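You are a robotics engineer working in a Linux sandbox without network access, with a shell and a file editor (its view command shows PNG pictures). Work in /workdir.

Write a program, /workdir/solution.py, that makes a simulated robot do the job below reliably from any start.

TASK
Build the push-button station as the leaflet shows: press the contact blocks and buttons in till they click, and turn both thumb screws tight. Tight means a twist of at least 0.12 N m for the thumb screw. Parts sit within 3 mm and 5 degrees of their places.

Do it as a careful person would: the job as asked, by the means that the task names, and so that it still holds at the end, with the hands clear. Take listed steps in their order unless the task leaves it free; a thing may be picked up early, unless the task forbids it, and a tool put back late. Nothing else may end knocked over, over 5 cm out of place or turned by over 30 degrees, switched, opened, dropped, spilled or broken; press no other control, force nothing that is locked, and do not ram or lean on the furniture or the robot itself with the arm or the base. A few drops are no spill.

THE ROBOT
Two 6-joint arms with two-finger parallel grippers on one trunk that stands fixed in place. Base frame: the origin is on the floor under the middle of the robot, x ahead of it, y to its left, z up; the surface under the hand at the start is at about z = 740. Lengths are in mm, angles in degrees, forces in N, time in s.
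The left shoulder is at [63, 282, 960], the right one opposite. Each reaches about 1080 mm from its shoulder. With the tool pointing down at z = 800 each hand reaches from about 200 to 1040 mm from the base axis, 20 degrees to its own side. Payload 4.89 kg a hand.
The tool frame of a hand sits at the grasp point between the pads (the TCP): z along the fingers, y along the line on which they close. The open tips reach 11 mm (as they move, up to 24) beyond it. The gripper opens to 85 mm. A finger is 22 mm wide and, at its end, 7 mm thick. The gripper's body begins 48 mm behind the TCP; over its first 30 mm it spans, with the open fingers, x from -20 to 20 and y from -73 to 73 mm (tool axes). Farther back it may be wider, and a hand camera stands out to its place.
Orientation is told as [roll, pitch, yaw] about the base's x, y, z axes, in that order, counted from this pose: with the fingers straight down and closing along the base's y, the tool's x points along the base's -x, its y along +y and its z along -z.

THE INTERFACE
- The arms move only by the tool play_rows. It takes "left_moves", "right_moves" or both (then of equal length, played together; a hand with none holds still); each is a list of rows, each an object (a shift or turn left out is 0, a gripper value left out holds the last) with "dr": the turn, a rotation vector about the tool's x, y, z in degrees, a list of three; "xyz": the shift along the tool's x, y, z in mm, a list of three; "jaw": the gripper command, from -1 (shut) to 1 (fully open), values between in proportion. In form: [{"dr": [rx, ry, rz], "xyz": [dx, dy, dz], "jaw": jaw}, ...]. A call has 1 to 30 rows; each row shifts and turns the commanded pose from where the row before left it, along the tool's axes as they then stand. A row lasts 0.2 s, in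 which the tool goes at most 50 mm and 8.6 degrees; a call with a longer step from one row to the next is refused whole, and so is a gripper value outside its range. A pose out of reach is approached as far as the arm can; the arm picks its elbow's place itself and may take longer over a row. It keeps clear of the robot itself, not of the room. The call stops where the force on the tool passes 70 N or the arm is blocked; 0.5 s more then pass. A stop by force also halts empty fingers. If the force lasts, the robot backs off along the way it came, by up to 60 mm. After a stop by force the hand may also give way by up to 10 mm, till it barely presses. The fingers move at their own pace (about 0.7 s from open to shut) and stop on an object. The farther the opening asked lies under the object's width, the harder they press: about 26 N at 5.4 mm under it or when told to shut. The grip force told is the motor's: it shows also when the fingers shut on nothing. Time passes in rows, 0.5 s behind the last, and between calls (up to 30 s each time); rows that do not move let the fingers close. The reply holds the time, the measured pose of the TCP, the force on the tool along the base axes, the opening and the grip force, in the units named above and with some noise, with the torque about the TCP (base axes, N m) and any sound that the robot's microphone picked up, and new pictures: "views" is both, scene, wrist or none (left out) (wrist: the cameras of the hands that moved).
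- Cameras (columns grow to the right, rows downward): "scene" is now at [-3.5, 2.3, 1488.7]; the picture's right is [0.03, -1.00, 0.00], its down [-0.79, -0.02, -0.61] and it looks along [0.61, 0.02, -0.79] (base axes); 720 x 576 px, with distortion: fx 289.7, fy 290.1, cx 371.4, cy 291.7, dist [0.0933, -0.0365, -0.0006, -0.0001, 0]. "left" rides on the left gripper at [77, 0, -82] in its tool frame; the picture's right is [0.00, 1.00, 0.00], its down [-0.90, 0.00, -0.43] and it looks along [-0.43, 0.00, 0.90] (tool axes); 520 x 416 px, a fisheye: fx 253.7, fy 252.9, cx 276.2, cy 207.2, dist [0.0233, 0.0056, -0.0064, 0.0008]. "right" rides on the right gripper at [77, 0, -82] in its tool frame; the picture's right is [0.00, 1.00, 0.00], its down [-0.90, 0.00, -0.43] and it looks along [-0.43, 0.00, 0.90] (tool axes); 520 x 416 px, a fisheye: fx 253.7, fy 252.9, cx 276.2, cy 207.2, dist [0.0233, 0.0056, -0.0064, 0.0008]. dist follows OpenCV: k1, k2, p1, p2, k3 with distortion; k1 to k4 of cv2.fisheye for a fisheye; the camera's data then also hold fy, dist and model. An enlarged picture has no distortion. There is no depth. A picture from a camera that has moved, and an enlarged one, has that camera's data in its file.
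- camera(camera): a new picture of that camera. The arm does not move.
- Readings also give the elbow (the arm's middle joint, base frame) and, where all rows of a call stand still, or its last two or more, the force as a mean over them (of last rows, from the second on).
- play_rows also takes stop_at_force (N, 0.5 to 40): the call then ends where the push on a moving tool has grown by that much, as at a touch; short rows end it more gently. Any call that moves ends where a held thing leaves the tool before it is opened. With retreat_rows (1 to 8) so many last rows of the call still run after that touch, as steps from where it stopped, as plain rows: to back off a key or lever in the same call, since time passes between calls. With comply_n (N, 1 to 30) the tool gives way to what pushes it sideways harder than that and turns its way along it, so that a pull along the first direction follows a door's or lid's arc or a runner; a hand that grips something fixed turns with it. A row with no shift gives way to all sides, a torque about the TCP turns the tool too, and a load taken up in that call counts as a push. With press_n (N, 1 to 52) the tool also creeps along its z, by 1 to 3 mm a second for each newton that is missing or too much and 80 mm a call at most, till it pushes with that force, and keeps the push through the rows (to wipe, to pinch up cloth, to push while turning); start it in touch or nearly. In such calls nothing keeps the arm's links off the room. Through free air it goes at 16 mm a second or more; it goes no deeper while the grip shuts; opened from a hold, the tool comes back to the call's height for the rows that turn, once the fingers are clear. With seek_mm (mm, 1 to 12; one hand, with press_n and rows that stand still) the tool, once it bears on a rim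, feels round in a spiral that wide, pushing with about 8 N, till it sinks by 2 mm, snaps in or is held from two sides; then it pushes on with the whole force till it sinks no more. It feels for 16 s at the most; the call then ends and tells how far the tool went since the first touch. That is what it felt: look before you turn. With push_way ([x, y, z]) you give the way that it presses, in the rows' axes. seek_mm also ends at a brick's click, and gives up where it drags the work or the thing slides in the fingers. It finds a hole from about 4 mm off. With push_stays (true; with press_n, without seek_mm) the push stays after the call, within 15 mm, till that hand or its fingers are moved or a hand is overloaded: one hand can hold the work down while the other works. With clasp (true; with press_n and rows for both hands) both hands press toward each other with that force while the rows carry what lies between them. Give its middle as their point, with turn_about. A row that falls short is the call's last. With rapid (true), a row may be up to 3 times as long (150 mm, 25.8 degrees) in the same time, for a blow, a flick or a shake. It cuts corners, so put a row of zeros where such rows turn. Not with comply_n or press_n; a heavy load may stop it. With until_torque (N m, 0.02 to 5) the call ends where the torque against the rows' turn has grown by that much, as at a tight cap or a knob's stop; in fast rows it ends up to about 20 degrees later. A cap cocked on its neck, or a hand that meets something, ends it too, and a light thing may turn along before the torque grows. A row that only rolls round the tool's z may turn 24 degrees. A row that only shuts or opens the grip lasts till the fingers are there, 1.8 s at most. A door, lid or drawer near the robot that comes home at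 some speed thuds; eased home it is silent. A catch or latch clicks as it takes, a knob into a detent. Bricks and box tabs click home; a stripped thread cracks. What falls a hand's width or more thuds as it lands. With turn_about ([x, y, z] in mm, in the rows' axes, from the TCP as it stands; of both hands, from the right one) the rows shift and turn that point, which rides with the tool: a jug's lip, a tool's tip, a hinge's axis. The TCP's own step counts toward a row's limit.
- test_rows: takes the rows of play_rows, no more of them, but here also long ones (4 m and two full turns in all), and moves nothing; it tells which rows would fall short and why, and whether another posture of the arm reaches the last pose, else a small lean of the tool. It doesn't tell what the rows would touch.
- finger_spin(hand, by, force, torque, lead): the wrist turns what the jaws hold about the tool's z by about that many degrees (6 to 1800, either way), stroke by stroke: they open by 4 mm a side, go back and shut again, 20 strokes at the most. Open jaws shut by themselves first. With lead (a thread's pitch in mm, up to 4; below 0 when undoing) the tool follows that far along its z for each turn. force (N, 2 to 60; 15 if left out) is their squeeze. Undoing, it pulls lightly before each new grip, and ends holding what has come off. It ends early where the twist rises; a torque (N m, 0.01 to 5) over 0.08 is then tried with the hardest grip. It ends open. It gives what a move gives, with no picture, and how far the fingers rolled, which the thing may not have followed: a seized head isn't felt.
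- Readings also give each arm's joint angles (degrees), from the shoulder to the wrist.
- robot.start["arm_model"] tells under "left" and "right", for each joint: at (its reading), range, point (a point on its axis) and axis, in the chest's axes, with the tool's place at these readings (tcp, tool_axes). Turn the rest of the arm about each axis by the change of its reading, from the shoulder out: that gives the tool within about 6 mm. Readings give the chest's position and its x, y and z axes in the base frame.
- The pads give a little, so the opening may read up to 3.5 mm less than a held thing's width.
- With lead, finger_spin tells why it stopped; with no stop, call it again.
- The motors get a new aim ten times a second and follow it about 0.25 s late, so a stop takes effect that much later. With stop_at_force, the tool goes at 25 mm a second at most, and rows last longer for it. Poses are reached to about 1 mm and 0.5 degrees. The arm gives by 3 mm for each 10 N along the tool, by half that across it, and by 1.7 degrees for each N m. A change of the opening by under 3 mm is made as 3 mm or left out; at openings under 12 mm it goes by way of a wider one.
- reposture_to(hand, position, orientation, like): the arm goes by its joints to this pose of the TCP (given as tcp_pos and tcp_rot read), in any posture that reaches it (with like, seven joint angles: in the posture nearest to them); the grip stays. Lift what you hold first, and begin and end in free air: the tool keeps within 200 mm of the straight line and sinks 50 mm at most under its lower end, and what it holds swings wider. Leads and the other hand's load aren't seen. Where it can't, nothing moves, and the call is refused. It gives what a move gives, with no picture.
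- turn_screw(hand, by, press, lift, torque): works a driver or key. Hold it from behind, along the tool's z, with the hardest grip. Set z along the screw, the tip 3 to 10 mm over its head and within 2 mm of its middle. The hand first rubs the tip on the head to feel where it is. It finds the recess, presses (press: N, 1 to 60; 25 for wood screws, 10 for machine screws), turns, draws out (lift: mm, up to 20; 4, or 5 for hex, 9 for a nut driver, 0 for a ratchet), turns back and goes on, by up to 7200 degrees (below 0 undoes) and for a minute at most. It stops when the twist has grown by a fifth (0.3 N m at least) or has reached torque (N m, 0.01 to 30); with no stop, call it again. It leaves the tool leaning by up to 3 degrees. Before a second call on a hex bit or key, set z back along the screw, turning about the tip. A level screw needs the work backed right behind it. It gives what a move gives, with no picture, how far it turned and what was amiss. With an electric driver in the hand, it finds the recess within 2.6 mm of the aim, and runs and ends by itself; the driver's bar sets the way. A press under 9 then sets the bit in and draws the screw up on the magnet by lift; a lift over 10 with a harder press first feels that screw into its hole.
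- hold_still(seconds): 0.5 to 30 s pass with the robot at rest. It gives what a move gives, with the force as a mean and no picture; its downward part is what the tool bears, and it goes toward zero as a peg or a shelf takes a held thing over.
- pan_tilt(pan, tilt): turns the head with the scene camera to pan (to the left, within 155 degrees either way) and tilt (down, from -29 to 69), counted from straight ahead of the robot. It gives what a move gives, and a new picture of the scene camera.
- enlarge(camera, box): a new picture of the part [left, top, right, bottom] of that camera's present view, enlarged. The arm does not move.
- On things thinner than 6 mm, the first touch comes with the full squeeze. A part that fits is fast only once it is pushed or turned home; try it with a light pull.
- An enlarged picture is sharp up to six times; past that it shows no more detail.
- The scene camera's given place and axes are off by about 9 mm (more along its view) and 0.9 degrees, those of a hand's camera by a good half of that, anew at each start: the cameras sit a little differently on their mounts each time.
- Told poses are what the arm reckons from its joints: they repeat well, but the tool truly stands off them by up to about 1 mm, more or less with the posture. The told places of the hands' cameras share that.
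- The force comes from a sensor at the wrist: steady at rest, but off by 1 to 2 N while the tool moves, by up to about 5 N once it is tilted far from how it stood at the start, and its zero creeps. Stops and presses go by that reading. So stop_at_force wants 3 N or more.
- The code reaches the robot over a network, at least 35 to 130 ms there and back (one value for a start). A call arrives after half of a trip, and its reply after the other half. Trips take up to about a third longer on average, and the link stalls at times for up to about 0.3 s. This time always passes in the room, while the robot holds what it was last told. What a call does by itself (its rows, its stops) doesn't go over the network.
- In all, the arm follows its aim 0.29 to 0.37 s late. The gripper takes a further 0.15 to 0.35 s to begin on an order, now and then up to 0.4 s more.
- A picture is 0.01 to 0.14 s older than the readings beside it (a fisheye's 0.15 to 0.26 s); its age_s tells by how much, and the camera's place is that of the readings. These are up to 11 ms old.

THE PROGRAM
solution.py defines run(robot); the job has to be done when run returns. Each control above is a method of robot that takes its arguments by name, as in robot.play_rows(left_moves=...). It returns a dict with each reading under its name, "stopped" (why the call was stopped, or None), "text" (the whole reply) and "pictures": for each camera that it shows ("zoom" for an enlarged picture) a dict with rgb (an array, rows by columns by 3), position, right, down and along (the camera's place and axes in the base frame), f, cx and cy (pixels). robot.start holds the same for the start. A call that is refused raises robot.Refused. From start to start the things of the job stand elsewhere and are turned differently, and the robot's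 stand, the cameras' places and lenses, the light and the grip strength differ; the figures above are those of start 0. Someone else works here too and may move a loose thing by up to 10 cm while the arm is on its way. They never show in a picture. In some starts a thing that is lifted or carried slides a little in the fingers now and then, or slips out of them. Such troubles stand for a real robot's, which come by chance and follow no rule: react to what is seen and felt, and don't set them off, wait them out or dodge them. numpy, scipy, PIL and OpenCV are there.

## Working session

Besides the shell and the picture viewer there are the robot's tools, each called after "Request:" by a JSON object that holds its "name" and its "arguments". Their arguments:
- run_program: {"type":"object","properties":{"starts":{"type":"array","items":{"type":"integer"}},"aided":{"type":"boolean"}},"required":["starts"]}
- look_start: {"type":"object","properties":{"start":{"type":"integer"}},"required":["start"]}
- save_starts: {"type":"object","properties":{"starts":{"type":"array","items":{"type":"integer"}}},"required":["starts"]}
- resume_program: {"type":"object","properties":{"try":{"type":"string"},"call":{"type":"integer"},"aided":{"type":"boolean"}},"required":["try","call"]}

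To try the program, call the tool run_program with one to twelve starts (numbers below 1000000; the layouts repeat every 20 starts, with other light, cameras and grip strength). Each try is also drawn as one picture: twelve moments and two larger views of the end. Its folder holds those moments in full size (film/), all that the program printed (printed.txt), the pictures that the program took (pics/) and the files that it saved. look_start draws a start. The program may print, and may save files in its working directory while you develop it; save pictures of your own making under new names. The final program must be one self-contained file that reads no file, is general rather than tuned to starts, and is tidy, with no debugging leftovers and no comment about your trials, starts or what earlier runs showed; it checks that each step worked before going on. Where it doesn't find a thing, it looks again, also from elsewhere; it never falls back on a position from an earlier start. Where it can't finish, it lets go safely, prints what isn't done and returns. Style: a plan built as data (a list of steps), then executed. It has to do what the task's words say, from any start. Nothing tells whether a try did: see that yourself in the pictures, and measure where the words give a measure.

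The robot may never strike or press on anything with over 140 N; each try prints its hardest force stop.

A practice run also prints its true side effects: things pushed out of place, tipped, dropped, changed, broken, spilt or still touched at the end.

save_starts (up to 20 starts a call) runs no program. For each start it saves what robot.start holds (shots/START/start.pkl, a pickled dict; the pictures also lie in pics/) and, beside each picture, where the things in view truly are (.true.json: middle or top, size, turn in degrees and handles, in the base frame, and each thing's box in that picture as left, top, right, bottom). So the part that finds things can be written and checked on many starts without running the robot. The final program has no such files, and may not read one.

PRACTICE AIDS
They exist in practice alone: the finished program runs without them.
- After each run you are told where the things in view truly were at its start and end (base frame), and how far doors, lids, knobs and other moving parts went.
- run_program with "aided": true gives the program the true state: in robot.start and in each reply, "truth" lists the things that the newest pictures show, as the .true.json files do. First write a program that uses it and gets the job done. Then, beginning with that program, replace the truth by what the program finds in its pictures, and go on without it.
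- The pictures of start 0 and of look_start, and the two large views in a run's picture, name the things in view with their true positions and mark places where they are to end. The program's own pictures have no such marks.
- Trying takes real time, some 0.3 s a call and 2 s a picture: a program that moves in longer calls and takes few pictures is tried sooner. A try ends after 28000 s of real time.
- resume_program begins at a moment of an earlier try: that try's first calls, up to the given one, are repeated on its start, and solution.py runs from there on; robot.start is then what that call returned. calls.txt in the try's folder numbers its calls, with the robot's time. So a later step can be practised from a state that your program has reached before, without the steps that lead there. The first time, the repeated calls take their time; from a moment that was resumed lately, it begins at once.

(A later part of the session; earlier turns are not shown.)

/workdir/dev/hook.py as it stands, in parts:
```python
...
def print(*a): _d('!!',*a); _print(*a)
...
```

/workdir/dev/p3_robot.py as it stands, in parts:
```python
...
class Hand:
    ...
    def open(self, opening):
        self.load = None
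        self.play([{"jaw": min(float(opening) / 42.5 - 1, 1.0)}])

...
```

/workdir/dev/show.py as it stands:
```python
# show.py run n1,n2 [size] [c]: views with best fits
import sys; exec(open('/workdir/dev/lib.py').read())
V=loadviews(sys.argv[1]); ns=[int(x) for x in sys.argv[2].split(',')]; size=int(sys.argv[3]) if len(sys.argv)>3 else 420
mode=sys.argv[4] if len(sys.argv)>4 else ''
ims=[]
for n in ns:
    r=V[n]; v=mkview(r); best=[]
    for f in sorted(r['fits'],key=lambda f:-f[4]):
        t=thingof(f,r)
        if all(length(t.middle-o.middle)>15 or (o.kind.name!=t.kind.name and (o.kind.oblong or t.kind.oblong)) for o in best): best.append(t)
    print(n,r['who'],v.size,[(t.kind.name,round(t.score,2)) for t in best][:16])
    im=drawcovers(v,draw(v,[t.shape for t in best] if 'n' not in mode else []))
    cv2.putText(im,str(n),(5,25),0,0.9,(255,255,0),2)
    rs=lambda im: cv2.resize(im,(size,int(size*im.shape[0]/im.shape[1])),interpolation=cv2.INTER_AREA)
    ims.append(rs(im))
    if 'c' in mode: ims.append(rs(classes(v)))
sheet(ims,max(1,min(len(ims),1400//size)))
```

Request:
{"name": "run_program", "arguments": {"starts": [4,5,6,8,9,10,11,12,13,15,16,17], "aided": true}}

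```text
start 4: the program ran to its end; ended at 3022 s after 1424 calls; force stops 0; side effects: none; picture: runs/021_start4/film.png
truly, at the start (base frame, mm): station base middle [582.0, 70.0, 762.0], turned -92.0 degrees; station lid middle [742.0, 202.0, 753.0], turned -86.0 degrees; contact block middle [672.0, -9.0, 747.0], turned -91.0 degrees; push button middle [540.0, -203.0, 756.0], turned 111.0 degrees; contact block middle [501.0, 337.0, 747.0], turned -37.0 degrees; push button middle [499.0, 26.0, 756.0], turned -150.0 degrees; contact block middle [399.0, 238.0, 747.0], turned 37.0 degrees; push button middle [671.0, -248.0, 756.0], turned 82.0 degrees; contact block middle [664.0, 308.0, 747.0], turned -87.0 degrees; mushroom button middle [550.0, -141.0, 762.0], turned -98.0 degrees; thumb screw middle [604.0, 295.0, 759.0], turned 74.0 degrees; thumb screw middle [590.0, 247.0, 759.0], turned 74.0 degrees; screw stand middle [597.0, 271.0, 750.0], turned -106.0 degrees; stick box middle [440.0, -425.0, 754.0], turned -90.0 degrees; shipping label middle [663.0, -480.0, 815.0], turned -90.0 degrees; wrist camera middle [553.0, -470.0, 758.0], turned -86.0 degrees
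truly, at the end (base frame, mm): station base middle [578.0, 67.0, 762.0], turned -92.0 degrees; station lid middle [578.0, 59.0, 775.0], turned -92.0 degrees; contact block middle [580.0, 121.0, 758.0], turned -92.0 degrees; push button middle [580.0, 122.0, 791.0], turned 180.0 degrees; contact block middle [577.0, 38.0, 758.0], turned 88.0 degrees; push button middle [579.0, 80.0, 791.0], turned -98.0 degrees; contact block middle [579.0, 80.0, 758.0], turned 88.0 degrees; push button middle [678.0, 43.0, 756.0], turned 19.0 degrees; contact block middle [576.0, -4.0, 758.0], turned 88.0 degrees; mushroom button middle [550.0, -141.0, 762.0], turned -98.0 degrees; thumb screw middle [574.0, -43.0, 787.0], turned 51.0 degrees; thumb screw middle [582.0, 160.0, 787.0], turned 44.0 degrees
second green contact block: the green block did not go in
lid: the lid slipped out of the left hand
white button: the white button does not sit in the fingers as it should
white button: the white button did not go in
white button: the white button slipped out of the right hand
white button: the white button is not where it was seen
white button: the white button is not where it was seen
white button: the white button is not where it was seen
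white button: the white button is not where it was seen
white button: the white button is not where it was seen
white button: the white button is not where it was seen
white button: the white button is not where it was seen
white button: the white button is not where it was seen
white button: the white button is not where it was seen
Not done: white button, mushroom button

start 5: the program ran to its end; ended at 3829 s after 2019 calls; force stops 0; side effects: none; picture: runs/021_start5/film.png
truly, at the start (base frame, mm): station base middle [458.0, 19.0, 762.0], turned -88.0 degrees; station lid middle [584.0, 50.0, 753.0], turned -112.0 degrees; contact block middle [371.0, 144.0, 747.0], turned -65.0 degrees; push button middle [490.0, -276.0, 756.0], turned 74.0 degrees; contact block middle [623.0, 258.0, 747.0], turned 31.0 degrees; push button middle [384.0, -432.0, 756.0], turned 136.0 degrees; contact block middle [355.0, 74.0, 747.0], turned 83.0 degrees; push button middle [380.0, 8.0, 756.0], turned -43.0 degrees; contact block middle [343.0, 316.0, 747.0], turned 63.0 degrees; mushroom button middle [406.0, -142.0, 762.0], turned -1.0 degrees; thumb screw middle [510.0, 305.0, 759.0], turned 114.0 degrees; thumb screw middle [531.0, 260.0, 759.0], turned 114.0 degrees; leaflet middle [787.0, 100.0, 873.0], turned -91.0 degrees; shipping label middle [563.0, -580.0, 815.0], turned -90.0 degrees; label feeder middle [601.0, -580.0, 777.0], turned -90.0 degrees; screw stand middle [521.0, 283.0, 750.0], turned -66.0 degrees
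truly, at the end (base frame, mm): station base middle [454.0, 17.0, 762.0], turned -91.0 degrees; station lid middle [454.0, 9.0, 775.0], turned -91.0 degrees; contact block middle [455.0, 30.0, 758.0], turned 89.0 degrees; push button middle [448.0, -214.0, 756.0], turned -5.0 degrees; contact block middle [454.0, -12.0, 758.0], turned 89.0 degrees; push button middle [384.0, -432.0, 756.0], turned 136.0 degrees; contact block middle [456.0, 72.0, 758.0], turned 89.0 degrees; push button middle [380.0, 8.0, 756.0], turned -43.0 degrees; contact block middle [453.0, -54.0, 758.0], turned 87.0 degrees; mushroom button middle [406.0, -142.0, 762.0], turned -1.0 degrees; thumb screw middle [452.0, -93.0, 787.0], turned 87.0 degrees; thumb screw middle [457.0, 111.0, 787.0], turned 89.0 degrees
truly, parts that move: shipping carton left top flap turns from 90 (shut) to 0 (open) degrees: 0 at the start, 0 to 0 on the way, 0 at the end
third green contact block: the green block slipped out of the right hand
third green contact block: the green block has been moved
green button: the green button slipped out of the right hand
green button: the green button is nowhere to be seen
green button: the green button is nowhere to be seen
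green button: the green button is nowhere to be seen
green button: the green button is nowhere to be seen
green button: the green button is nowhere to be seen
green button: the green button is nowhere to be seen
green button: the green button is nowhere to be seen
green button: the green button is nowhere to be seen
green button: the green button is nowhere to be seen
green button: the green button is nowhere to be seen
green button: the green button is nowhere to be seen
Not done: green button, blue button, white button, mushroom button

start 6: the program ran to its end; ended at 2381 s after 632 calls; force stops 0; side effects: none; picture: runs/021_start6/film.png
truly, at the start (base frame, mm): station base middle [708.0, -278.0, 762.0], turned 174.0 degrees; station lid middle [701.0, -93.0, 753.0], turned 83.0 degrees; contact block middle [548.0, 12.0, 747.0], turned 73.0 degrees; push button middle [465.0, -146.0, 756.0], turned -95.0 degrees; contact block middle [513.0, 271.0, 747.0], turned 109.0 degrees; push button middle [658.0, -366.0, 756.0], turned -116.0 degrees; contact block middle [686.0, 79.0, 747.0], turned 61.0 degrees; push button middle [584.0, -88.0, 756.0], turned -96.0 degrees; contact block middle [590.0, 304.0, 747.0], turned -13.0 degrees; mushroom button middle [544.0, -425.0, 762.0], turned 109.0 degrees; thumb screw middle [724.0, 216.0, 759.0], turned 91.0 degrees; thumb screw middle [724.0, 166.0, 759.0], turned 91.0 degrees; stick box middle [490.0, -525.0, 754.0], turned -90.0 degrees; sensor box middle [490.0, -618.0, 758.0], turned -90.0 degrees; wrist camera middle [603.0, -570.0, 758.0], turned -86.0 degrees; shipping label middle [713.0, -580.0, 815.0], turned -90.0 degrees
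truly, at the end (base frame, mm): station base middle [707.0, -282.0, 762.0], turned 175.0 degrees; station lid middle [699.0, -281.0, 775.0], turned 175.0 degrees; contact block middle [761.0, -286.0, 758.0], turned 175.0 degrees; push button middle [465.0, -146.0, 756.0], turned -95.0 degrees; contact block middle [677.0, -279.0, 758.0], turned 174.0 degrees; push button middle [658.0, -366.0, 756.0], turned -116.0 degrees; contact block middle [719.0, -283.0, 758.0], turned 175.0 degrees; push button middle [584.0, -88.0, 756.0], turned -96.0 degrees; contact block middle [636.0, -276.0, 758.0], turned 175.0 degrees; mushroom button middle [544.0, -425.0, 762.0], turned 109.0 degrees; thumb screw middle [595.0, -274.0, 803.0], turned -79.0 degrees; thumb screw middle [800.0, -290.0, 787.0], turned 77.0 degrees
second thumb screw: the thumb screw slipped out of the left hand
second thumb screw: the thumb screw did not come tight: it keeps turning
second thumb screw: the thumb screw did not come tight: it keeps turning
second thumb screw: the thumb screw did not come tight: it keeps turning
second thumb screw: the thumb screw did not come tight: it keeps turning
second thumb screw: the thumb screw is not where it was seen
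second thumb screw: the thumb screw is not where it was seen
second thumb screw: the thumb screw is not where it was seen
second thumb screw: the thumb screw is not where it was seen
second thumb screw: the thumb screw is not where it was seen
second thumb screw: the thumb screw is not where it was seen
second thumb screw: the thumb screw is not where it was seen
Not done: second thumb screw, green button, blue button, white button, mushroom button

start 8: the program ran to its end; ended at 1016 s after 419 calls; force stops 0; side effects: none; picture: runs/021_start8/film.png
truly, at the start (base frame, mm): station base middle [447.0, 61.0, 762.0], turned 85.0 degrees; station lid middle [565.0, -8.0, 753.0], turned 91.0 degrees; contact block middle [648.0, 169.0, 747.0], turned -44.0 degrees; push button middle [373.0, -248.0, 756.0], turned -46.0 degrees; contact block middle [498.0, 366.0, 747.0], turned -75.0 degrees; push button middle [534.0, -382.0, 756.0], turned -82.0 degrees; contact block middle [326.0, 192.0, 747.0], turned 0.0 degrees; push button middle [328.0, -65.0, 756.0], turned -38.0 degrees; contact block middle [597.0, 241.0, 747.0], turned -134.0 degrees; mushroom button middle [574.0, -290.0, 762.0], turned -68.0 degrees; thumb screw middle [525.0, 294.0, 759.0], turned 71.0 degrees; thumb screw middle [509.0, 246.0, 759.0], turned 71.0 degrees; shipping label middle [563.0, -580.0, 815.0], turned -90.0 degrees; label feeder middle [601.0, -580.0, 777.0], turned -90.0 degrees; leaflet middle [803.0, 49.0, 873.0], turned -89.0 degrees; screw stand middle [517.0, 270.0, 750.0], turned -109.0 degrees
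truly, at the end (base frame, mm): station base middle [436.0, 47.0, 762.0], turned 84.0 degrees; station lid middle [437.0, 55.0, 775.0], turned 84.0 degrees; contact block middle [435.0, 34.0, 758.0], turned 84.0 degrees; push button middle [430.0, -8.0, 791.0], turned 8.0 degrees; contact block middle [440.0, 76.0, 758.0], turned 84.0 degrees; push button middle [435.0, 34.0, 791.0], turned -140.0 degrees; contact block middle [431.0, -7.0, 758.0], turned 84.0 degrees; push button middle [439.0, 76.0, 791.0], turned -100.0 degrees; contact block middle [444.0, 118.0, 758.0], turned 84.0 degrees; mushroom button middle [444.0, 118.0, 796.0], turned -4.0 degrees; thumb screw middle [448.0, 157.0, 787.0], turned 43.0 degrees; thumb screw middle [426.0, -46.0, 787.0], turned 39.0 degrees
third green contact block: the green block did not go in
The station is built.

start 9: the program ran to its end; ended at 981 s after 403 calls; force stops 0; side effects: none; picture: runs/021_start9/film.png
truly, at the start (base frame, mm): station base middle [437.0, -8.0, 762.0], turned -80.0 degrees; station lid middle [629.0, 99.0, 753.0], turned 78.0 degrees; contact block middle [533.0, 185.0, 747.0], turned -56.0 degrees; push button middle [525.0, -16.0, 756.0], turned 131.0 degrees; contact block middle [541.0, 54.0, 747.0], turned 95.0 degrees; push button middle [621.0, -98.0, 756.0], turned -50.0 degrees; contact block middle [468.0, 296.0, 747.0], turned -161.0 degrees; push button middle [365.0, -302.0, 756.0], turned -111.0 degrees; contact block middle [391.0, 269.0, 747.0], turned 90.0 degrees; mushroom button middle [433.0, -209.0, 762.0], turned 147.0 degrees; thumb screw middle [525.0, 317.0, 759.0], turned 93.0 degrees; thumb screw middle [527.0, 267.0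, 759.0], turned 93.0 degrees; leaflet middle [840.0, 171.0, 873.0], turned -98.0 degrees; shipping label middle [613.0, -480.0, 815.0], turned -90.0 degrees; screw stand middle [526.0, 292.0, 750.0], turned -87.0 degrees; label feeder middle [651.0, -480.0, 777.0], turned -90.0 degrees
truly, at the end (base frame, mm): station base middle [434.0, -13.0, 762.0], turned -80.0 degrees; station lid middle [436.0, -22.0, 775.0], turned -80.0 degrees; contact block middle [432.0, -1.0, 758.0], turned 99.0 degrees; push button middle [425.0, 40.0, 791.0], turned 80.0 degrees; contact block middle [425.0, 40.0, 758.0], turned 100.0 degrees; push button middle [433.0, -1.0, 791.0], turned 12.0 degrees; contact block middle [439.0, -42.0, 758.0], turned 101.0 degrees; push button middle [440.0, -43.0, 791.0], turned -175.0 degrees; contact block middle [447.0, -84.0, 758.0], turned 100.0 degrees; mushroom button middle [447.0, -84.0, 796.0], turned -149.0 degrees; thumb screw middle [453.0, -122.0, 787.0], turned 63.0 degrees; thumb screw middle [418.0, 79.0, 787.0], turned 64.0 degrees
The station is built.

start 10: the program ran to its end; ended at 1071 s after 463 calls; force stops 0; side effects: none; picture: runs/021_start10/film.png
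truly, at the start (base frame, mm): station base middle [351.0, -14.0, 762.0], turned -87.0 degrees; station lid middle [599.0, 8.0, 753.0], turned 74.0 degrees; contact block middle [438.0, 270.0, 747.0], turned -151.0 degrees; push button middle [495.0, -241.0, 756.0], turned -7.0 degrees; contact block middle [746.0, 320.0, 747.0], turned -75.0 degrees; push button middle [467.0, -118.0, 756.0], turned -108.0 degrees; contact block middle [420.0, 169.0, 747.0], turned 133.0 degrees; push button middle [619.0, -223.0, 756.0], turned -125.0 degrees; contact block middle [571.0, 376.0, 747.0], turned 74.0 degrees; mushroom button middle [449.0, 3.0, 762.0], turned -30.0 degrees; thumb screw middle [533.0, 257.0, 759.0], turned 113.0 degrees; thumb screw middle [553.0, 211.0, 759.0], turned 113.0 degrees; screw stand middle [543.0, 234.0, 750.0], turned -67.0 degrees; leaflet middle [813.0, 57.0, 873.0], turned -85.0 degrees; shipping label middle [613.0, -580.0, 815.0], turned -90.0 degrees; label feeder middle [651.0, -580.0, 777.0], turned -90.0 degrees
truly, at the end (base frame, mm): station base middle [348.0, -15.0, 762.0], turned -88.0 degrees; station lid middle [349.0, -24.0, 775.0], turned -88.0 degrees; contact block middle [348.0, -3.0, 758.0], turned 92.0 degrees; push button middle [347.0, 39.0, 791.0], turned -6.0 degrees; contact block middle [350.0, -45.0, 758.0], turned 92.0 degrees; push button middle [348.0, -3.0, 791.0], turned -62.0 degrees; contact block middle [346.0, 39.0, 758.0], turned 92.0 degrees; push button middle [350.0, -45.0, 791.0], turned 169.0 degrees; contact block middle [351.0, -87.0, 758.0], turned 91.0 degrees; mushroom button middle [352.0, -87.0, 796.0], turned 29.0 degrees; thumb screw middle [353.0, -126.0, 787.0], turned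 91.0 degrees; thumb screw middle [345.0, 78.0, 787.0], turned 88.0 degrees
first green contact block: the green block slipped out of the left hand
green button: the green button has been moved
The station is built.

start 11: the program ran to its end; ended at 1036 s after 457 calls; force stops 0; side effects: none; picture: runs/021_start11/film.png
truly, at the start (base frame, mm): station base middle [448.0, 86.0, 762.0], turned -85.0 degrees; station lid middle [656.0, -83.0, 753.0], turned -72.0 degrees; contact block middle [506.0, 265.0, 747.0], turned -168.0 degrees; push button middle [543.0, -70.0, 756.0], turned 147.0 degrees; contact block middle [602.0, 91.0, 747.0], turned -86.0 degrees; push button middle [392.0, -132.0, 756.0], turned -43.0 degrees; contact block middle [450.0, 335.0, 747.0], turned -97.0 degrees; push button middle [394.0, -372.0, 756.0], turned 120.0 degrees; contact block middle [648.0, 245.0, 747.0], turned -94.0 degrees; mushroom button middle [409.0, -264.0, 762.0], turned -121.0 degrees; thumb screw middle [638.0, 350.0, 759.0], turned 114.0 degrees; thumb screw middle [659.0, 304.0, 759.0], turned 114.0 degrees; screw stand middle [648.0, 327.0, 750.0], turned -66.0 degrees; shipping label middle [663.0, -530.0, 815.0], turned -90.0 degrees; stick box middle [440.0, -475.0, 754.0], turned -90.0 degrees; wrist camera middle [553.0, -520.0, 758.0], turned -86.0 degrees
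truly, at the end (base frame, mm): station base middle [447.0, 85.0, 762.0], turned -85.0 degrees; station lid middle [448.0, 76.0, 775.0], turned -85.0 degrees; contact block middle [446.0, 97.0, 758.0], turned 95.0 degrees; push button middle [443.0, 139.0, 791.0], turned 143.0 degrees; contact block middle [443.0, 139.0, 758.0], turned 95.0 degrees; push button middle [447.0, 97.0, 791.0], turned -75.0 degrees; contact block middle [450.0, 55.0, 758.0], turned 95.0 degrees; push button middle [450.0, 55.0, 791.0], turned 68.0 degrees; contact block middle [453.0, 13.0, 758.0], turned 95.0 degrees; mushroom button middle [453.0, 13.0, 796.0], turned 174.0 degrees; thumb screw middle [456.0, -25.0, 787.0], turned 99.0 degrees; thumb screw middle [440.0, 178.0, 787.0], turned 92.0 degrees
second thumb screw: the thumb screw did not go in
green button: the green button slipped out of the right hand
The station is built.

start 12: the program ran to its end; ended at 3652 s after 1596 calls; force stops 0; side effects: none; picture: runs/021_start12/film.png
truly, at the start (base frame, mm): station base middle [596.0, 116.0, 762.0], turned -79.0 degrees; station lid middle [702.0, 38.0, 753.0], turned 91.0 degrees; contact block middle [471.0, 11.0, 747.0], turned -134.0 degrees; push button middle [495.0, 180.0, 756.0], turned -13.0 degrees; contact block middle [510.0, 301.0, 747.0], turned -34.0 degrees; push button middle [498.0, -115.0, 756.0], turned -171.0 degrees; contact block middle [445.0, 124.0, 747.0], turned 38.0 degrees; push button middle [411.0, -232.0, 756.0], turned -6.0 degrees; contact block middle [454.0, 302.0, 747.0], turned 103.0 degrees; mushroom button middle [540.0, -212.0, 762.0], turned -8.0 degrees; thumb screw middle [576.0, 357.0,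 759.0], turned 104.0 degrees; thumb screw middle [588.0, 309.0, 759.0], turned 104.0 degrees; screw stand middle [582.0, 333.0, 750.0], turned -76.0 degrees; stick box middle [440.0, -425.0, 754.0], turned -90.0 degrees; shipping label middle [663.0, -480.0, 815.0], turned -90.0 degrees; wrist camera middle [553.0, -470.0, 758.0], turned -86.0 degrees
truly, at the end (base frame, mm): station base middle [634.0, -266.0, 762.0], turned 102.0 degrees; station lid middle [632.0, -257.0, 775.0], turned 102.0 degrees; contact block middle [645.0, -319.0, 758.0], turned -78.0 degrees; push button middle [495.0, 180.0, 756.0], turned -13.0 degrees; contact block middle [768.0, -251.0, 747.0], turned -155.0 degrees; push button middle [498.0, -115.0, 756.0], turned -171.0 degrees; contact block middle [636.0, -278.0, 758.0], turned -78.0 degrees; push button middle [411.0, -232.0, 756.0], turned -6.0 degrees; contact block middle [619.0, -196.0, 759.0], turned 102.0 degrees; mushroom button middle [540.0, -212.0, 762.0], turned -8.0 degrees; thumb screw middle [607.0, -160.0, 803.0], turned 147.0 degrees; thumb screw middle [654.0, -357.0, 787.0], turned 69.0 degrees
truly, parts that move: shipping carton left top flap turns from 90 (shut) to 0 (open) degrees: 0 at the start, 0 to 0 on the way, 0 at the end; shipping carton front top flap turns from 90 (shut) to 0 (open) degrees: 0 at the start, 0 to 0 on the way, 0 at the end; shipping carton left bottom flap turns from 90 (shut) to 0 (open) degrees: 0 at the start, 0 to 0 on the way, 0 at the end
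red contact block: the red block does not sit right
red contact block: the red block has been moved
red contact block: the red block has been moved
red contact block: the station is not where it was seen
red contact block: the red block slipped out of the left hand
red contact block: the red block has been moved
red contact block: the fingers met 0 mm instead of the red block
red contact block: the station is not where it was seen
red contact block: the red block did not go in
red contact block: the red block slipped out of the right hand
second thumb screw: the thumb screw slipped out of the left hand
second thumb screw: the thumb screw did not go in
second thumb screw: the thumb screw did not go in
second thumb screw: the thumb screw did not go in
second thumb screw: the thumb screw slipped out of the left hand
second thumb screw: the thumb screw did not come tight: it keeps turning
second thumb screw: the thumb screw is not where it was seen
second thumb screw: the thumb screw is nowhere to be seen
second thumb screw: the thumb screw is nowhere to be seen
second thumb screw: the thumb screw is nowhere to be seen
second thumb screw: the thumb screw is nowhere to be seen
second thumb screw: the thumb screw is nowhere to be seen
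Not done: second thumb screw, green button, blue button, white button, mushroom button

start 13: the program ran to its end; ended at 3666 s after 1909 calls; force stops 0; side effects: pb screw1 on the floor; picture: runs/021_start13/film.png
truly, at the start (base frame, mm): station base middle [599.0, 39.0, 762.0], turned 77.0 degrees; station lid middle [721.0, 131.0, 753.0], turned -83.0 degrees; contact block middle [736.0, 341.0, 747.0], turned 127.0 degrees; push button middle [732.0, -69.0, 756.0], turned 166.0 degrees; contact block middle [394.0, 422.0, 747.0], turned -9.0 degrees; push button middle [485.0, -152.0, 756.0], turned -7.0 degrees; contact block middle [537.0, 223.0, 747.0], turned 173.0 degrees; push button middle [653.0, -172.0, 756.0], turned 2.0 degrees; contact block middle [529.0, 338.0, 747.0], turned -9.0 degrees; mushroom button middle [520.0, -301.0, 762.0], turned -125.0 degrees; thumb screw middle [631.0, 350.0, 759.0], turned 84.0 degrees; thumb screw middle [626.0, 301.0, 759.0], turned 84.0 degrees; screw stand middle [629.0, 325.0, 750.0], turned -96.0 degrees; shipping label middle [663.0, -480.0, 815.0], turned -90.0 degrees; wrist camera middle [553.0, -470.0, 758.0], turned -86.0 degrees; stick box middle [440.0, -425.0, 754.0], turned -90.0 degrees
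truly, at the end (base frame, mm): station base middle [602.0, 24.0, 762.0], turned 78.0 degrees; station lid middle [603.0, 33.0, 775.0], turned 78.0 degrees; push button middle [732.0, -69.0, 756.0], turned 166.0 degrees; contact block middle [608.0, 53.0, 758.0], turned 78.0 degrees; push button middle [485.0, -152.0, 756.0], turned -7.0 degrees; contact block middle [590.0, -29.0, 758.0], turned 78.0 degrees; push button middle [653.0, -172.0, 756.0], turned 2.0 degrees; contact block middle [616.0, 94.0, 758.0], turned 78.0 degrees; mushroom button middle [520.0, -301.0, 762.0], turned -125.0 degrees; thumb screw middle [582.0, -67.0, 787.0], turned 81.0 degrees; thumb screw middle [251.0, 134.0, 9.0], turned -178.0 degrees
truly, parts that move: shipping carton left top flap turns from 90 (shut) to 0 (open) degrees: 0 at the start, 0 to 0 on the way, 0 at the end; shipping carton front top flap turns from 90 (shut) to 0 (open) degrees: 0 at the start, 0 to 0 on the way, 0 at the end; shipping carton left bottom flap turns from 90 (shut) to 0 (open) degrees: 0 at the start, 0 to 0 on the way, 0 at the end
first thumb screw: the thumb screw slipped out of the left hand
first thumb screw: the right hand did not get round the thumb screw
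first thumb screw: the right hand did not get round the thumb screw
first thumb screw: the right hand did not get round the thumb screw
first thumb screw: the thumb screw does not sit in the fingers as it should
first thumb screw: the thumb screw does not sit in the fingers as it should
first thumb screw: the thumb screw does not sit in the fingers as it should
first thumb screw: the thumb screw slipped out of the left hand
first thumb screw: the thumb screw slipped out of the left hand
second thumb screw: the thumb screw is not where it was seen
second thumb screw: the thumb screw is nowhere to be seen
second thumb screw: the thumb screw is nowhere to be seen
second thumb screw: the thumb screw is nowhere to be seen
second thumb screw: the thumb screw is nowhere to be seen
second thumb screw: the thumb screw is nowhere to be seen
second thumb screw: the thumb screw is nowhere to be seen
second thumb screw: the thumb screw is not where it was seen
second thumb screw: the thumb screw is not where it was seen
second thumb screw: the thumb screw is not where it was seen
second thumb screw: the thumb screw is nowhere to be seen
second thumb screw: the thumb screw is nowhere to be seen
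Not done: second thumb screw, green button, blue button, white button, mushroom button

start 15: the program ran to its end; ended at 1047 s after 446 calls; force stops 0; side effects: none; picture: runs/021_start15/film.png
truly, at the start (base frame, mm): station base middle [308.0, -69.0, 762.0], turned -82.0 degrees; station lid middle [549.0, -13.0, 753.0], turned -79.0 degrees; contact block middle [405.0, 164.0, 747.0], turned 127.0 degrees; push button middle [356.0, -317.0, 756.0], turned 176.0 degrees; contact block middle [608.0, 257.0, 747.0], turned 165.0 degrees; push button middle [407.0, -91.0, 756.0], turned -118.0 degrees; contact block middle [328.0, 101.0, 747.0], turned 121.0 degrees; push button middle [489.0, -382.0, 756.0], turned -15.0 degrees; contact block middle [254.0, 178.0, 747.0], turned -3.0 degrees; mushroom button middle [354.0, -247.0, 762.0], turned 141.0 degrees; thumb screw middle [436.0, 299.0, 759.0], turned 76.0 degrees; thumb screw middle [425.0, 251.0, 759.0], turned 76.0 degrees; shipping label middle [513.0, -580.0, 815.0], turned -90.0 degrees; label feeder middle [551.0, -580.0, 777.0], turned -90.0 degrees; wrist camera middle [403.0, -570.0, 758.0], turned -86.0 degrees; leaflet middle [771.0, -21.0, 873.0], turned -89.0 degrees
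truly, at the end (base frame, mm): station base middle [304.0, -78.0, 762.0], turned -82.0 degrees; station lid middle [305.0, -87.0, 775.0], turned -82.0 degrees; contact block middle [302.0, -66.0, 758.0], turned 98.0 degrees; push button middle [296.0, -24.0, 791.0], turned 122.0 degrees; contact block middle [308.0, -108.0, 758.0], turned 99.0 degrees; push button middle [302.0, -66.0, 791.0], turned -171.0 degrees; contact block middle [296.0, -24.0, 758.0], turned 98.0 degrees; push button middle [308.0, -107.0, 791.0], turned -64.0 degrees; contact block middle [313.0, -149.0, 758.0], turned 97.0 degrees; mushroom button middle [314.0, -149.0, 796.0], turned 78.0 degrees; thumb screw middle [319.0, -188.0, 787.0], turned 58.0 degrees; thumb screw middle [291.0, 14.0, 787.0], turned 67.0 degrees
third green contact block: the green block did not go in
lid: the lid has been moved
The station is built.

start 16: the program ran to its end; ended at 954 s after 409 calls; force stops 0; side effects: none; picture: runs/021_start16/film.png
truly, at the start (base frame, mm): station base middle [514.0, 26.0, 762.0], turned -88.0 degrees; station lid middle [656.0, -8.0, 753.0], turned -98.0 degrees; contact block middle [675.0, 251.0, 747.0], turned -117.0 degrees; push button middle [511.0, -367.0, 756.0], turned 117.0 degrees; contact block middle [607.0, 197.0, 747.0], turned -174.0 degrees; push button middle [604.0, -260.0, 756.0], turned 123.0 degrees; contact block middle [401.0, 235.0, 747.0], turned -60.0 degrees; push button middle [430.0, 55.0, 756.0], turned 43.0 degrees; contact block middle [375.0, 110.0, 747.0], turned -91.0 degrees; mushroom button middle [391.0, -135.0, 762.0], turned -77.0 degrees; thumb screw middle [516.0, 255.0, 759.0], turned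 98.0 degrees; thumb screw middle [522.0, 205.0, 759.0], turned 98.0 degrees; screw stand middle [519.0, 230.0, 750.0], turned -82.0 degrees; shipping label middle [613.0, -530.0, 815.0], turned -90.0 degrees; label feeder middle [651.0, -530.0, 777.0], turned -90.0 degrees; wrist camera middle [503.0, -520.0, 758.0], turned -86.0 degrees
truly, at the end (base frame, mm): station base middle [514.0, 23.0, 762.0], turned -88.0 degrees; station lid middle [515.0, 14.0, 775.0], turned -88.0 degrees; contact block middle [515.0, -7.0, 758.0], turned 92.0 degrees; push button middle [512.0, 77.0, 791.0], turned 60.0 degrees; contact block middle [512.0, 77.0, 758.0], turned 93.0 degrees; push button middle [514.0, 35.0, 791.0], turned -172.0 degrees; contact block middle [513.0, 35.0, 758.0], turned 92.0 degrees; push button middle [515.0, -7.0, 791.0], turned 105.0 degrees; contact block middle [516.0, -49.0, 758.0], turned 91.0 degrees; mushroom button middle [517.0, -49.0, 796.0], turned -37.0 degrees; thumb screw middle [518.0, -88.0, 787.0], turned 77.0 degrees; thumb screw middle [511.0, 116.0, 787.0], turned 88.0 degrees
The station is built.

start 17: the program ran to its end; ended at 1008 s after 435 calls; force stops 0; side effects: none; picture: runs/021_start17/film.png
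truly, at the start (base frame, mm): station base middle [512.0, 38.0, 762.0], turned -93.0 degrees; station lid middle [635.0, -9.0, 753.0], turned -107.0 degrees; contact block middle [417.0, -46.0, 747.0], turned 147.0 degrees; push button middle [459.0, -335.0, 756.0], turned -44.0 degrees; contact block middle [446.0, 295.0, 747.0], turned -127.0 degrees; push button middle [481.0, -222.0, 756.0], turned -51.0 degrees; contact block middle [380.0, 368.0, 747.0], turned -3.0 degrees; push button middle [422.0, -259.0, 756.0], turned -160.0 degrees; contact block middle [565.0, 402.0, 747.0], turned -49.0 degrees; mushroom button middle [337.0, 81.0, 762.0], turned -160.0 degrees; thumb screw middle [619.0, 284.0, 759.0], turned 88.0 degrees; thumb screw middle [618.0, 234.0, 759.0], turned 88.0 degrees; screw stand middle [618.0, 259.0, 750.0], turned -92.0 degrees; leaflet middle [863.0, 81.0, 873.0], turned -88.0 degrees; shipping label middle [613.0, -530.0, 815.0], turned -90.0 degrees
truly, at the end (base frame, mm): station base middle [512.0, 38.0, 762.0], turned -93.0 degrees; station lid middle [511.0, 30.0, 775.0], turned -93.0 degrees; contact block middle [514.0, 93.0, 758.0], turned -93.0 degrees; push button middle [514.0, 93.0, 791.0], turned 23.0 degrees; contact block middle [512.0, 51.0, 758.0], turned 87.0 degrees; push button middle [512.0, 51.0, 791.0], turned 18.0 degrees; contact block middle [510.0, 9.0, 758.0], turned 87.0 degrees; push button middle [510.0, 9.0, 791.0], turned -92.0 degrees; contact block middle [508.0, -33.0, 758.0], turned 87.0 degrees; mushroom button middle [508.0, -33.0, 796.0], turned -106.0 degrees; thumb screw middle [506.0, -72.0, 787.0], turned 72.0 degrees; thumb screw middle [516.0, 132.0, 787.0], turned 70.0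 degrees
first green contact block: the green block has been moved
The station is built.
```

```bash
cd /workdir; cp -r dev dev_bak021 2>/dev/null; L(){ awk -v a="$2" 'f||$0~a{f=1;print}' runs/021_start$1/dbg.txt | sed -e 's/ -> None//' | cut -c1-${4:-190} | head -$3; }; L 6 "carry_out  first thumb" 42
```

```text
576 v42 carry_out  first thumb screw -> True  (2.1s)
581 v43 survey  <station t0 [698.1, -280.7, 775.0] y175.5 s0.00> clutter 224  
586 v44 measure  left <thumb screw t0 [724.8, 217.6, 767.0] y2.8 s0.97> -> <thumb screw t0 [724.0, 217.4, 767.0] y3.9 s0.87>  
593 v45 feel  -> 0.93 [-0.3 -0.1  0.9] 
594 v45 take  left thumb screw fit17.7 17.5 mid[-0.3, -0.0, 24.7] pitch-0.3 lean0 
599 v45 DROP at [629.2, -143.8, 855.1] [399.9, -310.7, 1278.9]
599 v45    play_rows {'stopped': 'stopped in row 14 (left hand): the held thing left the tool'}
599 v45 !! second thumb screw: the thumb screw slipped out of the left hand
606 v46 survey  <thumb screw t0 [631.6, -68.5, 767.0] y4.9 s0.67> clutter 224  
623 v49 locate  right thumb screw [698.1, -280.7, 775.0] 150  
638 v52 locate  right thumb screw [631.6, -68.5, 767.0] 43.85 -> <thumb screw t1 [648.2, -69.7, 747.1] y15.5 s0.68> true thumb screw err[-0.7, 1.3, -15.9] tilt 180 (1.9s)
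647 v53 feel  -> 0.71 [-0.6 -0.4 -0.2] 
648 v53 take  right thumb screw fit17.7 18.2 mid[0.1, 0.0, 23.7] pitch-0.1 lean1 
653 v54 check_load right  mid[0.1, 0.1, 23.2] pitch-0.1 s0.51 err[0.2, -0.4, 15.0] truetilt 179 vs 0 
653 v54 sight_station  right  -> [699.0, -279.8, 740.1]/[0.0, 0.0, 175.5] s0.82 
662 v54    play_rows {'stopped': 'stopped in row 12 (right hand): touch'}
662 v54 feel  -> 2.68 [ 0.1 -0.   2.7] 
667 v55 sight_station  right  <station t0 [699.0, -279.8, 775.0] y175.5 s0.00> -> [699.0, -279.7, 739.9]/[0.0, 0.0, 175.5] s0.66 
667 v55 misfit  right second thumb screw -> [0.40 0.43 0.47]  
670 v55 feel  -> 1.22 [ 0.7  0.6 -0.8] 
738 v55    finger_spin {'fingers rolled': 1000.0, 'strokes': 7}
802 v55    finger_spin {'fingers rolled': 900.0, 'strokes': 6}
866 v55    finger_spin {'fingers rolled': 900.0, 'strokes': 6}
931 v55    finger_spin {'fingers rolled': 900.0, 'strokes': 6}
993 v55    finger_spin {'fingers rolled': 900.0, 'strokes': 6}
995 v55 !! second thumb screw: the thumb screw did not come tight: it keeps turning
1002 v56 survey  <station t0 [699.0, -279.7, 775.0] y175.5 s0.00> clutter 208 MISSING ['thumb screw'] 
1017 v59 locate  right thumb screw [699.0, -279.7, 775.0] 150 -> <thumb screw t18 [596.2, -272.3, 794.2] y-31.5 s0.58> true thumb screw err[-4.3, 1.0, -16.4] tilt 180 (4.4s)
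1024 v60 sight_station  right  <station t0 [699.0, -279.7, 775.0] y175.5 s0.00> -> [699.0, -279.9, 739.9]/[0.0, 0.0, 175.5] s0.77 
1024 v60 misfit  right second thumb screw -> [0.34 0.94 0.14]  
1026 v61 sight_station  right  <station t0 [699.0, -279.9, 775.0] y175.5 s0.00> -> [699.1, -279.9, 739.9]/[0.0, 0.0, 175.5] s0.77 
1026 v61 misfit  right second thumb screw -> [0.36 0.92 0.12]  
1032 v61 feel  -> 0.42 [0.4 0.2 0.1] 
1095 v61    finger_spin {'fingers rolled': 950.0, 'strokes': 6}
1159 v61    finger_spin {'fingers rolled': 900.0, 'strokes': 6}
1222 v61    finger_spin {'fingers rolled': 910.0, 'strokes': 6}
1285 v61    finger_spin {'fingers rolled': 900.0, 'strokes': 6}
1348 v61    finger_spin {'fingers rolled': 900.0, 'strokes': 6}
1349 v61 !! second thumb screw: the thumb screw did not come tight: it keeps turning
1356 v62 survey  <station t0 [699.1, -279.9, 775.0] y175.5 s0.00> clutter 224 MISSING ['thumb screw'] 
1375 v65 locate  right thumb screw [699.1, -279.9, 775.0] 150 -> <thumb screw t19 [594.7, -271.7, 792.9] y-58.1 s0.59> true thumb screw err[-4.6, 2.5, -17.6] tilt 180 (5.0s)
1382 v66 sight_station  right  <station t0 [699.1, -279.9, 775.0] y175.5 s0.00> -> [699.0, -279.8, 740.0]/[0.0, 0.0, 175.5] s0.78 
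```

```bash
cd /workdir; cat > dev/L.sh <<'E'
#!/bin/bash
# L.sh run pattern nlines [width]
awk -v a="$2" 'f||$0~a{f=1;print}' /workdir/runs/$1/dbg.txt | grep -v "'stopped in row [0-9]* ([a-z]* hand): touch'" | grep -v "the held thing left" | sed -e 's/ -> None//' -e 's/thumb screw/screw/g' -e 's/  */ /g' -e 's/, /,/g' | cut -c1-${4:-170} | head -$3
E
chmod +x dev/L.sh; dev/L.sh 021_start13 "carry_out  lid" 85
```

```text
361 v36 carry_out lid -> True (2.3s)
365 v37 survey <station t0 [601.4,42.1,775.0] y75.7 s0.00> clutter 2488 
371 v38 measure left <screw t0 [627.6,305.1,767.0] y6.0 s0.78> -> <screw t0 [626.1,301.6,767.0] y1.8 s0.87> 
381 v39 feel -> 0.45 [-0.2 0.2 -0.3] 
382 v39 take left screw fit17.7 17.6 mid[0.3,0.0,23.6] pitch0.0 lean0 
386 v39 DROP at [599.7,113.8,851.1] [400.4,-310.2,1279.5]
386 v39 !! first screw: the screw slipped out of the left hand
391 v40 survey <screw t90 [686.7,278.8,748.8] y-72.9 s0.63> clutter 2696 
408 v43 locate right screw [601.4,42.1,775.0] 150 
430 v46 locate left screw [686.7,278.8,748.8] 43.85 -> <screw t90 [685.8,276.1,748.8] y-74.1 s0.76> true screw err[0.6,0.8,-0.1] tilt 90 (2.3s)
439 v47 feel -> 0.83 [-0. 0.6 -0.6] 
441 v47 take left screw pass17.7 17.3 mid[-11.3,0.0,16.3] pitch-70.3 lean20 
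447 v48 check_load left mid[-11.5,0.0,16.2] pitch-70.6 s0.49 err[-0.6,0.3,0.4] truetilt 36 vs 35 
458 v48 play_rows {'stopped': 'stopped in row 8 (right hand): touch (hand on the other arm)'}
458 v48 feel -> 4.70 [ 0.3 -2.6 3.9] 
458 v48 !! first screw: the right hand did not get round the screw
467 v49 check_load left mid[-11.6,0.0,16.3] pitch-70.9 s0.48 err[0.0,-0.1,0.6] truetilt 36 vs 36 
475 v49 play_rows {'stopped': 'stopped in row 8 (right hand): touch (hand on the other arm)'}
475 v49 feel -> 4.64 [ 0.1 -3. 3.5] 
475 v49 !! first screw: the right hand did not get round the screw
485 v50 check_load left mid[-11.7,-0.0,16.4] pitch-71.0 s0.46 err[0.0,0.3,0.7] truetilt 35 vs 35 
493 v50 play_rows {'stopped': 'stopped in row 8 (right hand): touch (hand on the other arm)'}
493 v50 feel -> 4.63 [ 0.7 -3.2 3.3] 
493 v50 !! first screw: the right hand did not get round the screw
508 v50 feel -> 0.62 [ 0.3 -0.5 0.2] 
512 v50 set_down left 
515 v51 survey <screw t0 [494.5,231.6,767.0] y-2.0 s0.58> clutter 2688 
532 v54 locate left screw [494.5,231.6,767.0] 43.85 -> <screw t90 [510.0,234.0,748.8] y-92.3 s0.78> true screw err[0.3,-0.0,-0.1] tilt 90 (1.9s)
542 v55 feel -> 0.50 [-0.4 -0.2 -0.3] 
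543 v55 take left screw pass17.7 17.6 mid[-12.8,0.0,20.9] pitch-90.0 lean0 
548 v56 !! first screw: the screw does not sit in the fingers as it should
551 v57 !! first screw: the screw does not sit in the fingers as it should
555 v58 !! first screw: the screw does not sit in the fingers as it should
560 v58 DROP at [510.0,243.8,827.3] [399.8,-309.9,1279.8]
560 v58 !! first screw: the screw slipped out of the left hand
566 v59 survey <screw t0 [468.9,150.1,767.0] y0.2 s0.60> clutter 2704 
584 v62 locate right screw [601.4,42.1,775.0] 150 -> <screw t90 [482.6,149.1,748.8] y-27.4 s0.83> true screw err[-4.5,10.7,-0.1] tilt 90 (3.2s)
606 v65 locate left screw [482.6,149.1,748.8] 43.85 -> <screw t90 [483.2,149.6,748.8] y71.6 s0.81> true screw err[0.7,0.0,-0.1] tilt 90 (2.7s)
616 v66 feel -> 0.92 [ 0.7 -0.4 -0.4] 
618 v66 take left screw pass17.7 17.6 mid[13.1,-0.0,20.9] pitch90.2 lean0 
623 v66 DROP at [493.9,197.7,822.1] [399.6,-308.9,1280.8]
623 v66 !! first screw: the screw slipped out of the left hand
625 v66 play_rows {'heard': 'thud'}
628 v67 survey <screw t0 [646.5,-535.5,767.0] y-1.3 s0.48> clutter 2696 
646 v70 locate right screw [601.4,42.1,775.0] 150 
667 v73 locate left screw [633.1,355.6,767.0] 43.85 -> <screw t0 [631.2,350.8,767.0] y-2.9 s0.92> true screw err[0.2,0.8,0.0] tilt 0 (2.6s)
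676 v74 feel -> 0.76 [-0.7 -0.2 0.2] 
677 v74 take left screw fit17.7 18.0 mid[0.2,0.0,24.1] pitch-20.1 lean20 
684 v75 check_load left mid[0.3,0.1,27.2] pitch-20.1 s0.80 err[-1.4,0.0,1.9] truetilt 1 vs 0 
684 v75 sight_station left -> [602.5,42.0,739.8]/[0.0,0.0,75.9] s0.81 
691 v75 feel -> 15.48 [-0.1 -0.2 15.5] 
707 v75 play_rows {'the left tool went since the first touch': [4.8,-10.3,-0.2]}
707 v75 press left 7 [579.9 -62.5 824.4] 
713 v76 sight_station left <station t0 [602.5,42.0,775.0] y75.9 s0.00> -> [605.1,31.9,739.9]/[0.0,0.0,77.7] s0.64 
713 v76 misfit left first screw -> [0.40 4.63 0.31] 
716 v76 feel -> 0.96 [0.7 0.6 0.1] 
781 v76 finger_spin {'fingers rolled': 1020.0,'strokes': 7}
846 v76 finger_spin {'fingers rolled': 900.0,'strokes': 6}
882 v76 finger_spin {'stopped': 'the twist at the wrist rose to the torque asked for','fingers rolled': 256.0,'strokes': 4}
886 v77 sight_station left <station t0 [605.1,31.9,775.0] y77.7 s0.00> -> [604.6,33.1,739.9]/[0.0,0.0,77.5] s0.66 
886 v77 misfit left first screw -> [0.28 -0.68 0.43] 
886 v77 carry_out first screw -> True (25.3s)
890 v78 survey <screw t0 [647.4,-536.4,767.0] y-2.5 s0.45> <station t0 [604.6,33.1,775.0] y77.5 s0.00> clutter 2868 
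896 v79 measure right <screw t0 [647.4,-536.4,767.0] y-2.5 s0.45> 
896 v79 !! second screw: the screw is not where it was seen
902 v80 survey clutter 2880 MISSING ['screw'] 
919 v83 locate left screw [604.6,33.1,775.0] 150 
934 v86 locate left screw [560.0,0.0,760.0] 130 
951 v89 locate left screw [750.0,0.0,760.0] 130 
968 v92 locate left screw [560.0,200.0,760.0] 130 (2.1s)
983 v95 locate left screw [750.0,200.0,760.0] 130 (1.7s)
1000 v98 locate left screw [370.0,0.0,760.0] 130 (3.7s)
1022 v101 locate right screw [560.0,-200.0,760.0] 130 (2.1s)
1038 v104 locate right screw [750.0,-200.0,760.0] 130 
1057 v107 locate left screw [370.0,200.0,760.0] 130 (3.4s)
1081 v110 locate right screw [370.0,-200.0,760.0] 130 (3.1s)
1104 v113 locate left screw [560.0,400.0,760.0] 130 (2.5s)
1121 v116 locate left screw [750.0,400.0,760.0] 130 (1.3s)
1142 v119 locate right screw [560.0,-400.0,760.0] 130 (4.5s)
1164 v122 locate left screw [370.0,400.0,760.0] 130 (4.4s)
1185 v125 locate right screw [750.0,-400.0,760.0] 130 (5.3s)
1204 v128 locate right screw [370.0,-400.0,760.0] 130 (3.2s)
1204 v128 !! second screw: the screw is nowhere to be seen
1213 v129 survey clutter 2884 MISSING ['screw'] 
1227 v132 locate left screw [604.6,33.1,775.0] 150 
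```

```bash
cd /workdir; cat > dev/drops.py <<'E'
import glob,re,sys
for d in sorted(sum([glob.glob(f'/workdir/runs/{a}*') for a in sys.argv[1:]],[])):
    out=[];n=0;last=None
    for l in open(d+'/dbg.txt'):
        t=int(l.split()[0]) if l[0].isdigit() else 0
        if ' take ' in l: n+=1; w=l.split('None')[1].split(); last=(t,n,' '.join(w[:4]).split(' mid')[0][:28])
        if 'slipped' in l and last: out.append(f"#{last[1]} {last[2]} +{t-last[0]}s")
    print(d.split('/')[-1],n,'takes:',' | '.join(out))
E
python3 dev/drops.py 018 019 02; python3 dev/show.py 021_start13 48,55,56,58 330 n
```

```text
018_start0 12 takes: #1 31.9 [12.2, 0.0, 20.0]/[-0.0 +4s | #4 31.9 [12.1, 0.0, 19.3]/[0.0, +7s
019_start1 15 takes: 
019_start2 17 takes: #13 24.8 +4s
019_start3 15 takes: 
019_start6 1 takes: #1 58.1 +4s
020_start0 17 takes: 
020_start14 13 takes: 
020_start6 10 takes: #9 right lid fit58 58.1 +6s
48 hand_over [520 520] [('thumb screw', 0.49)]
55 grasp [520 520] [('thumb screw', 0.69)]
56 hand_over [520 520] [('thumb screw', 0.11)]
58 hand_over [520 520] [('thumb screw', 0.1)]Traceback (most recent call last):
  File "/workdir/dev/drops.py", line 6, in <module>
    if ' take ' in l: n+=1; w=l.split('None')[1].split(); last=(t,n,' '.join(w[:4]).split(' mid')[0][:28])
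                              ~~~~~~~~~~~~~~~^^^
IndexError: list index out of range
```

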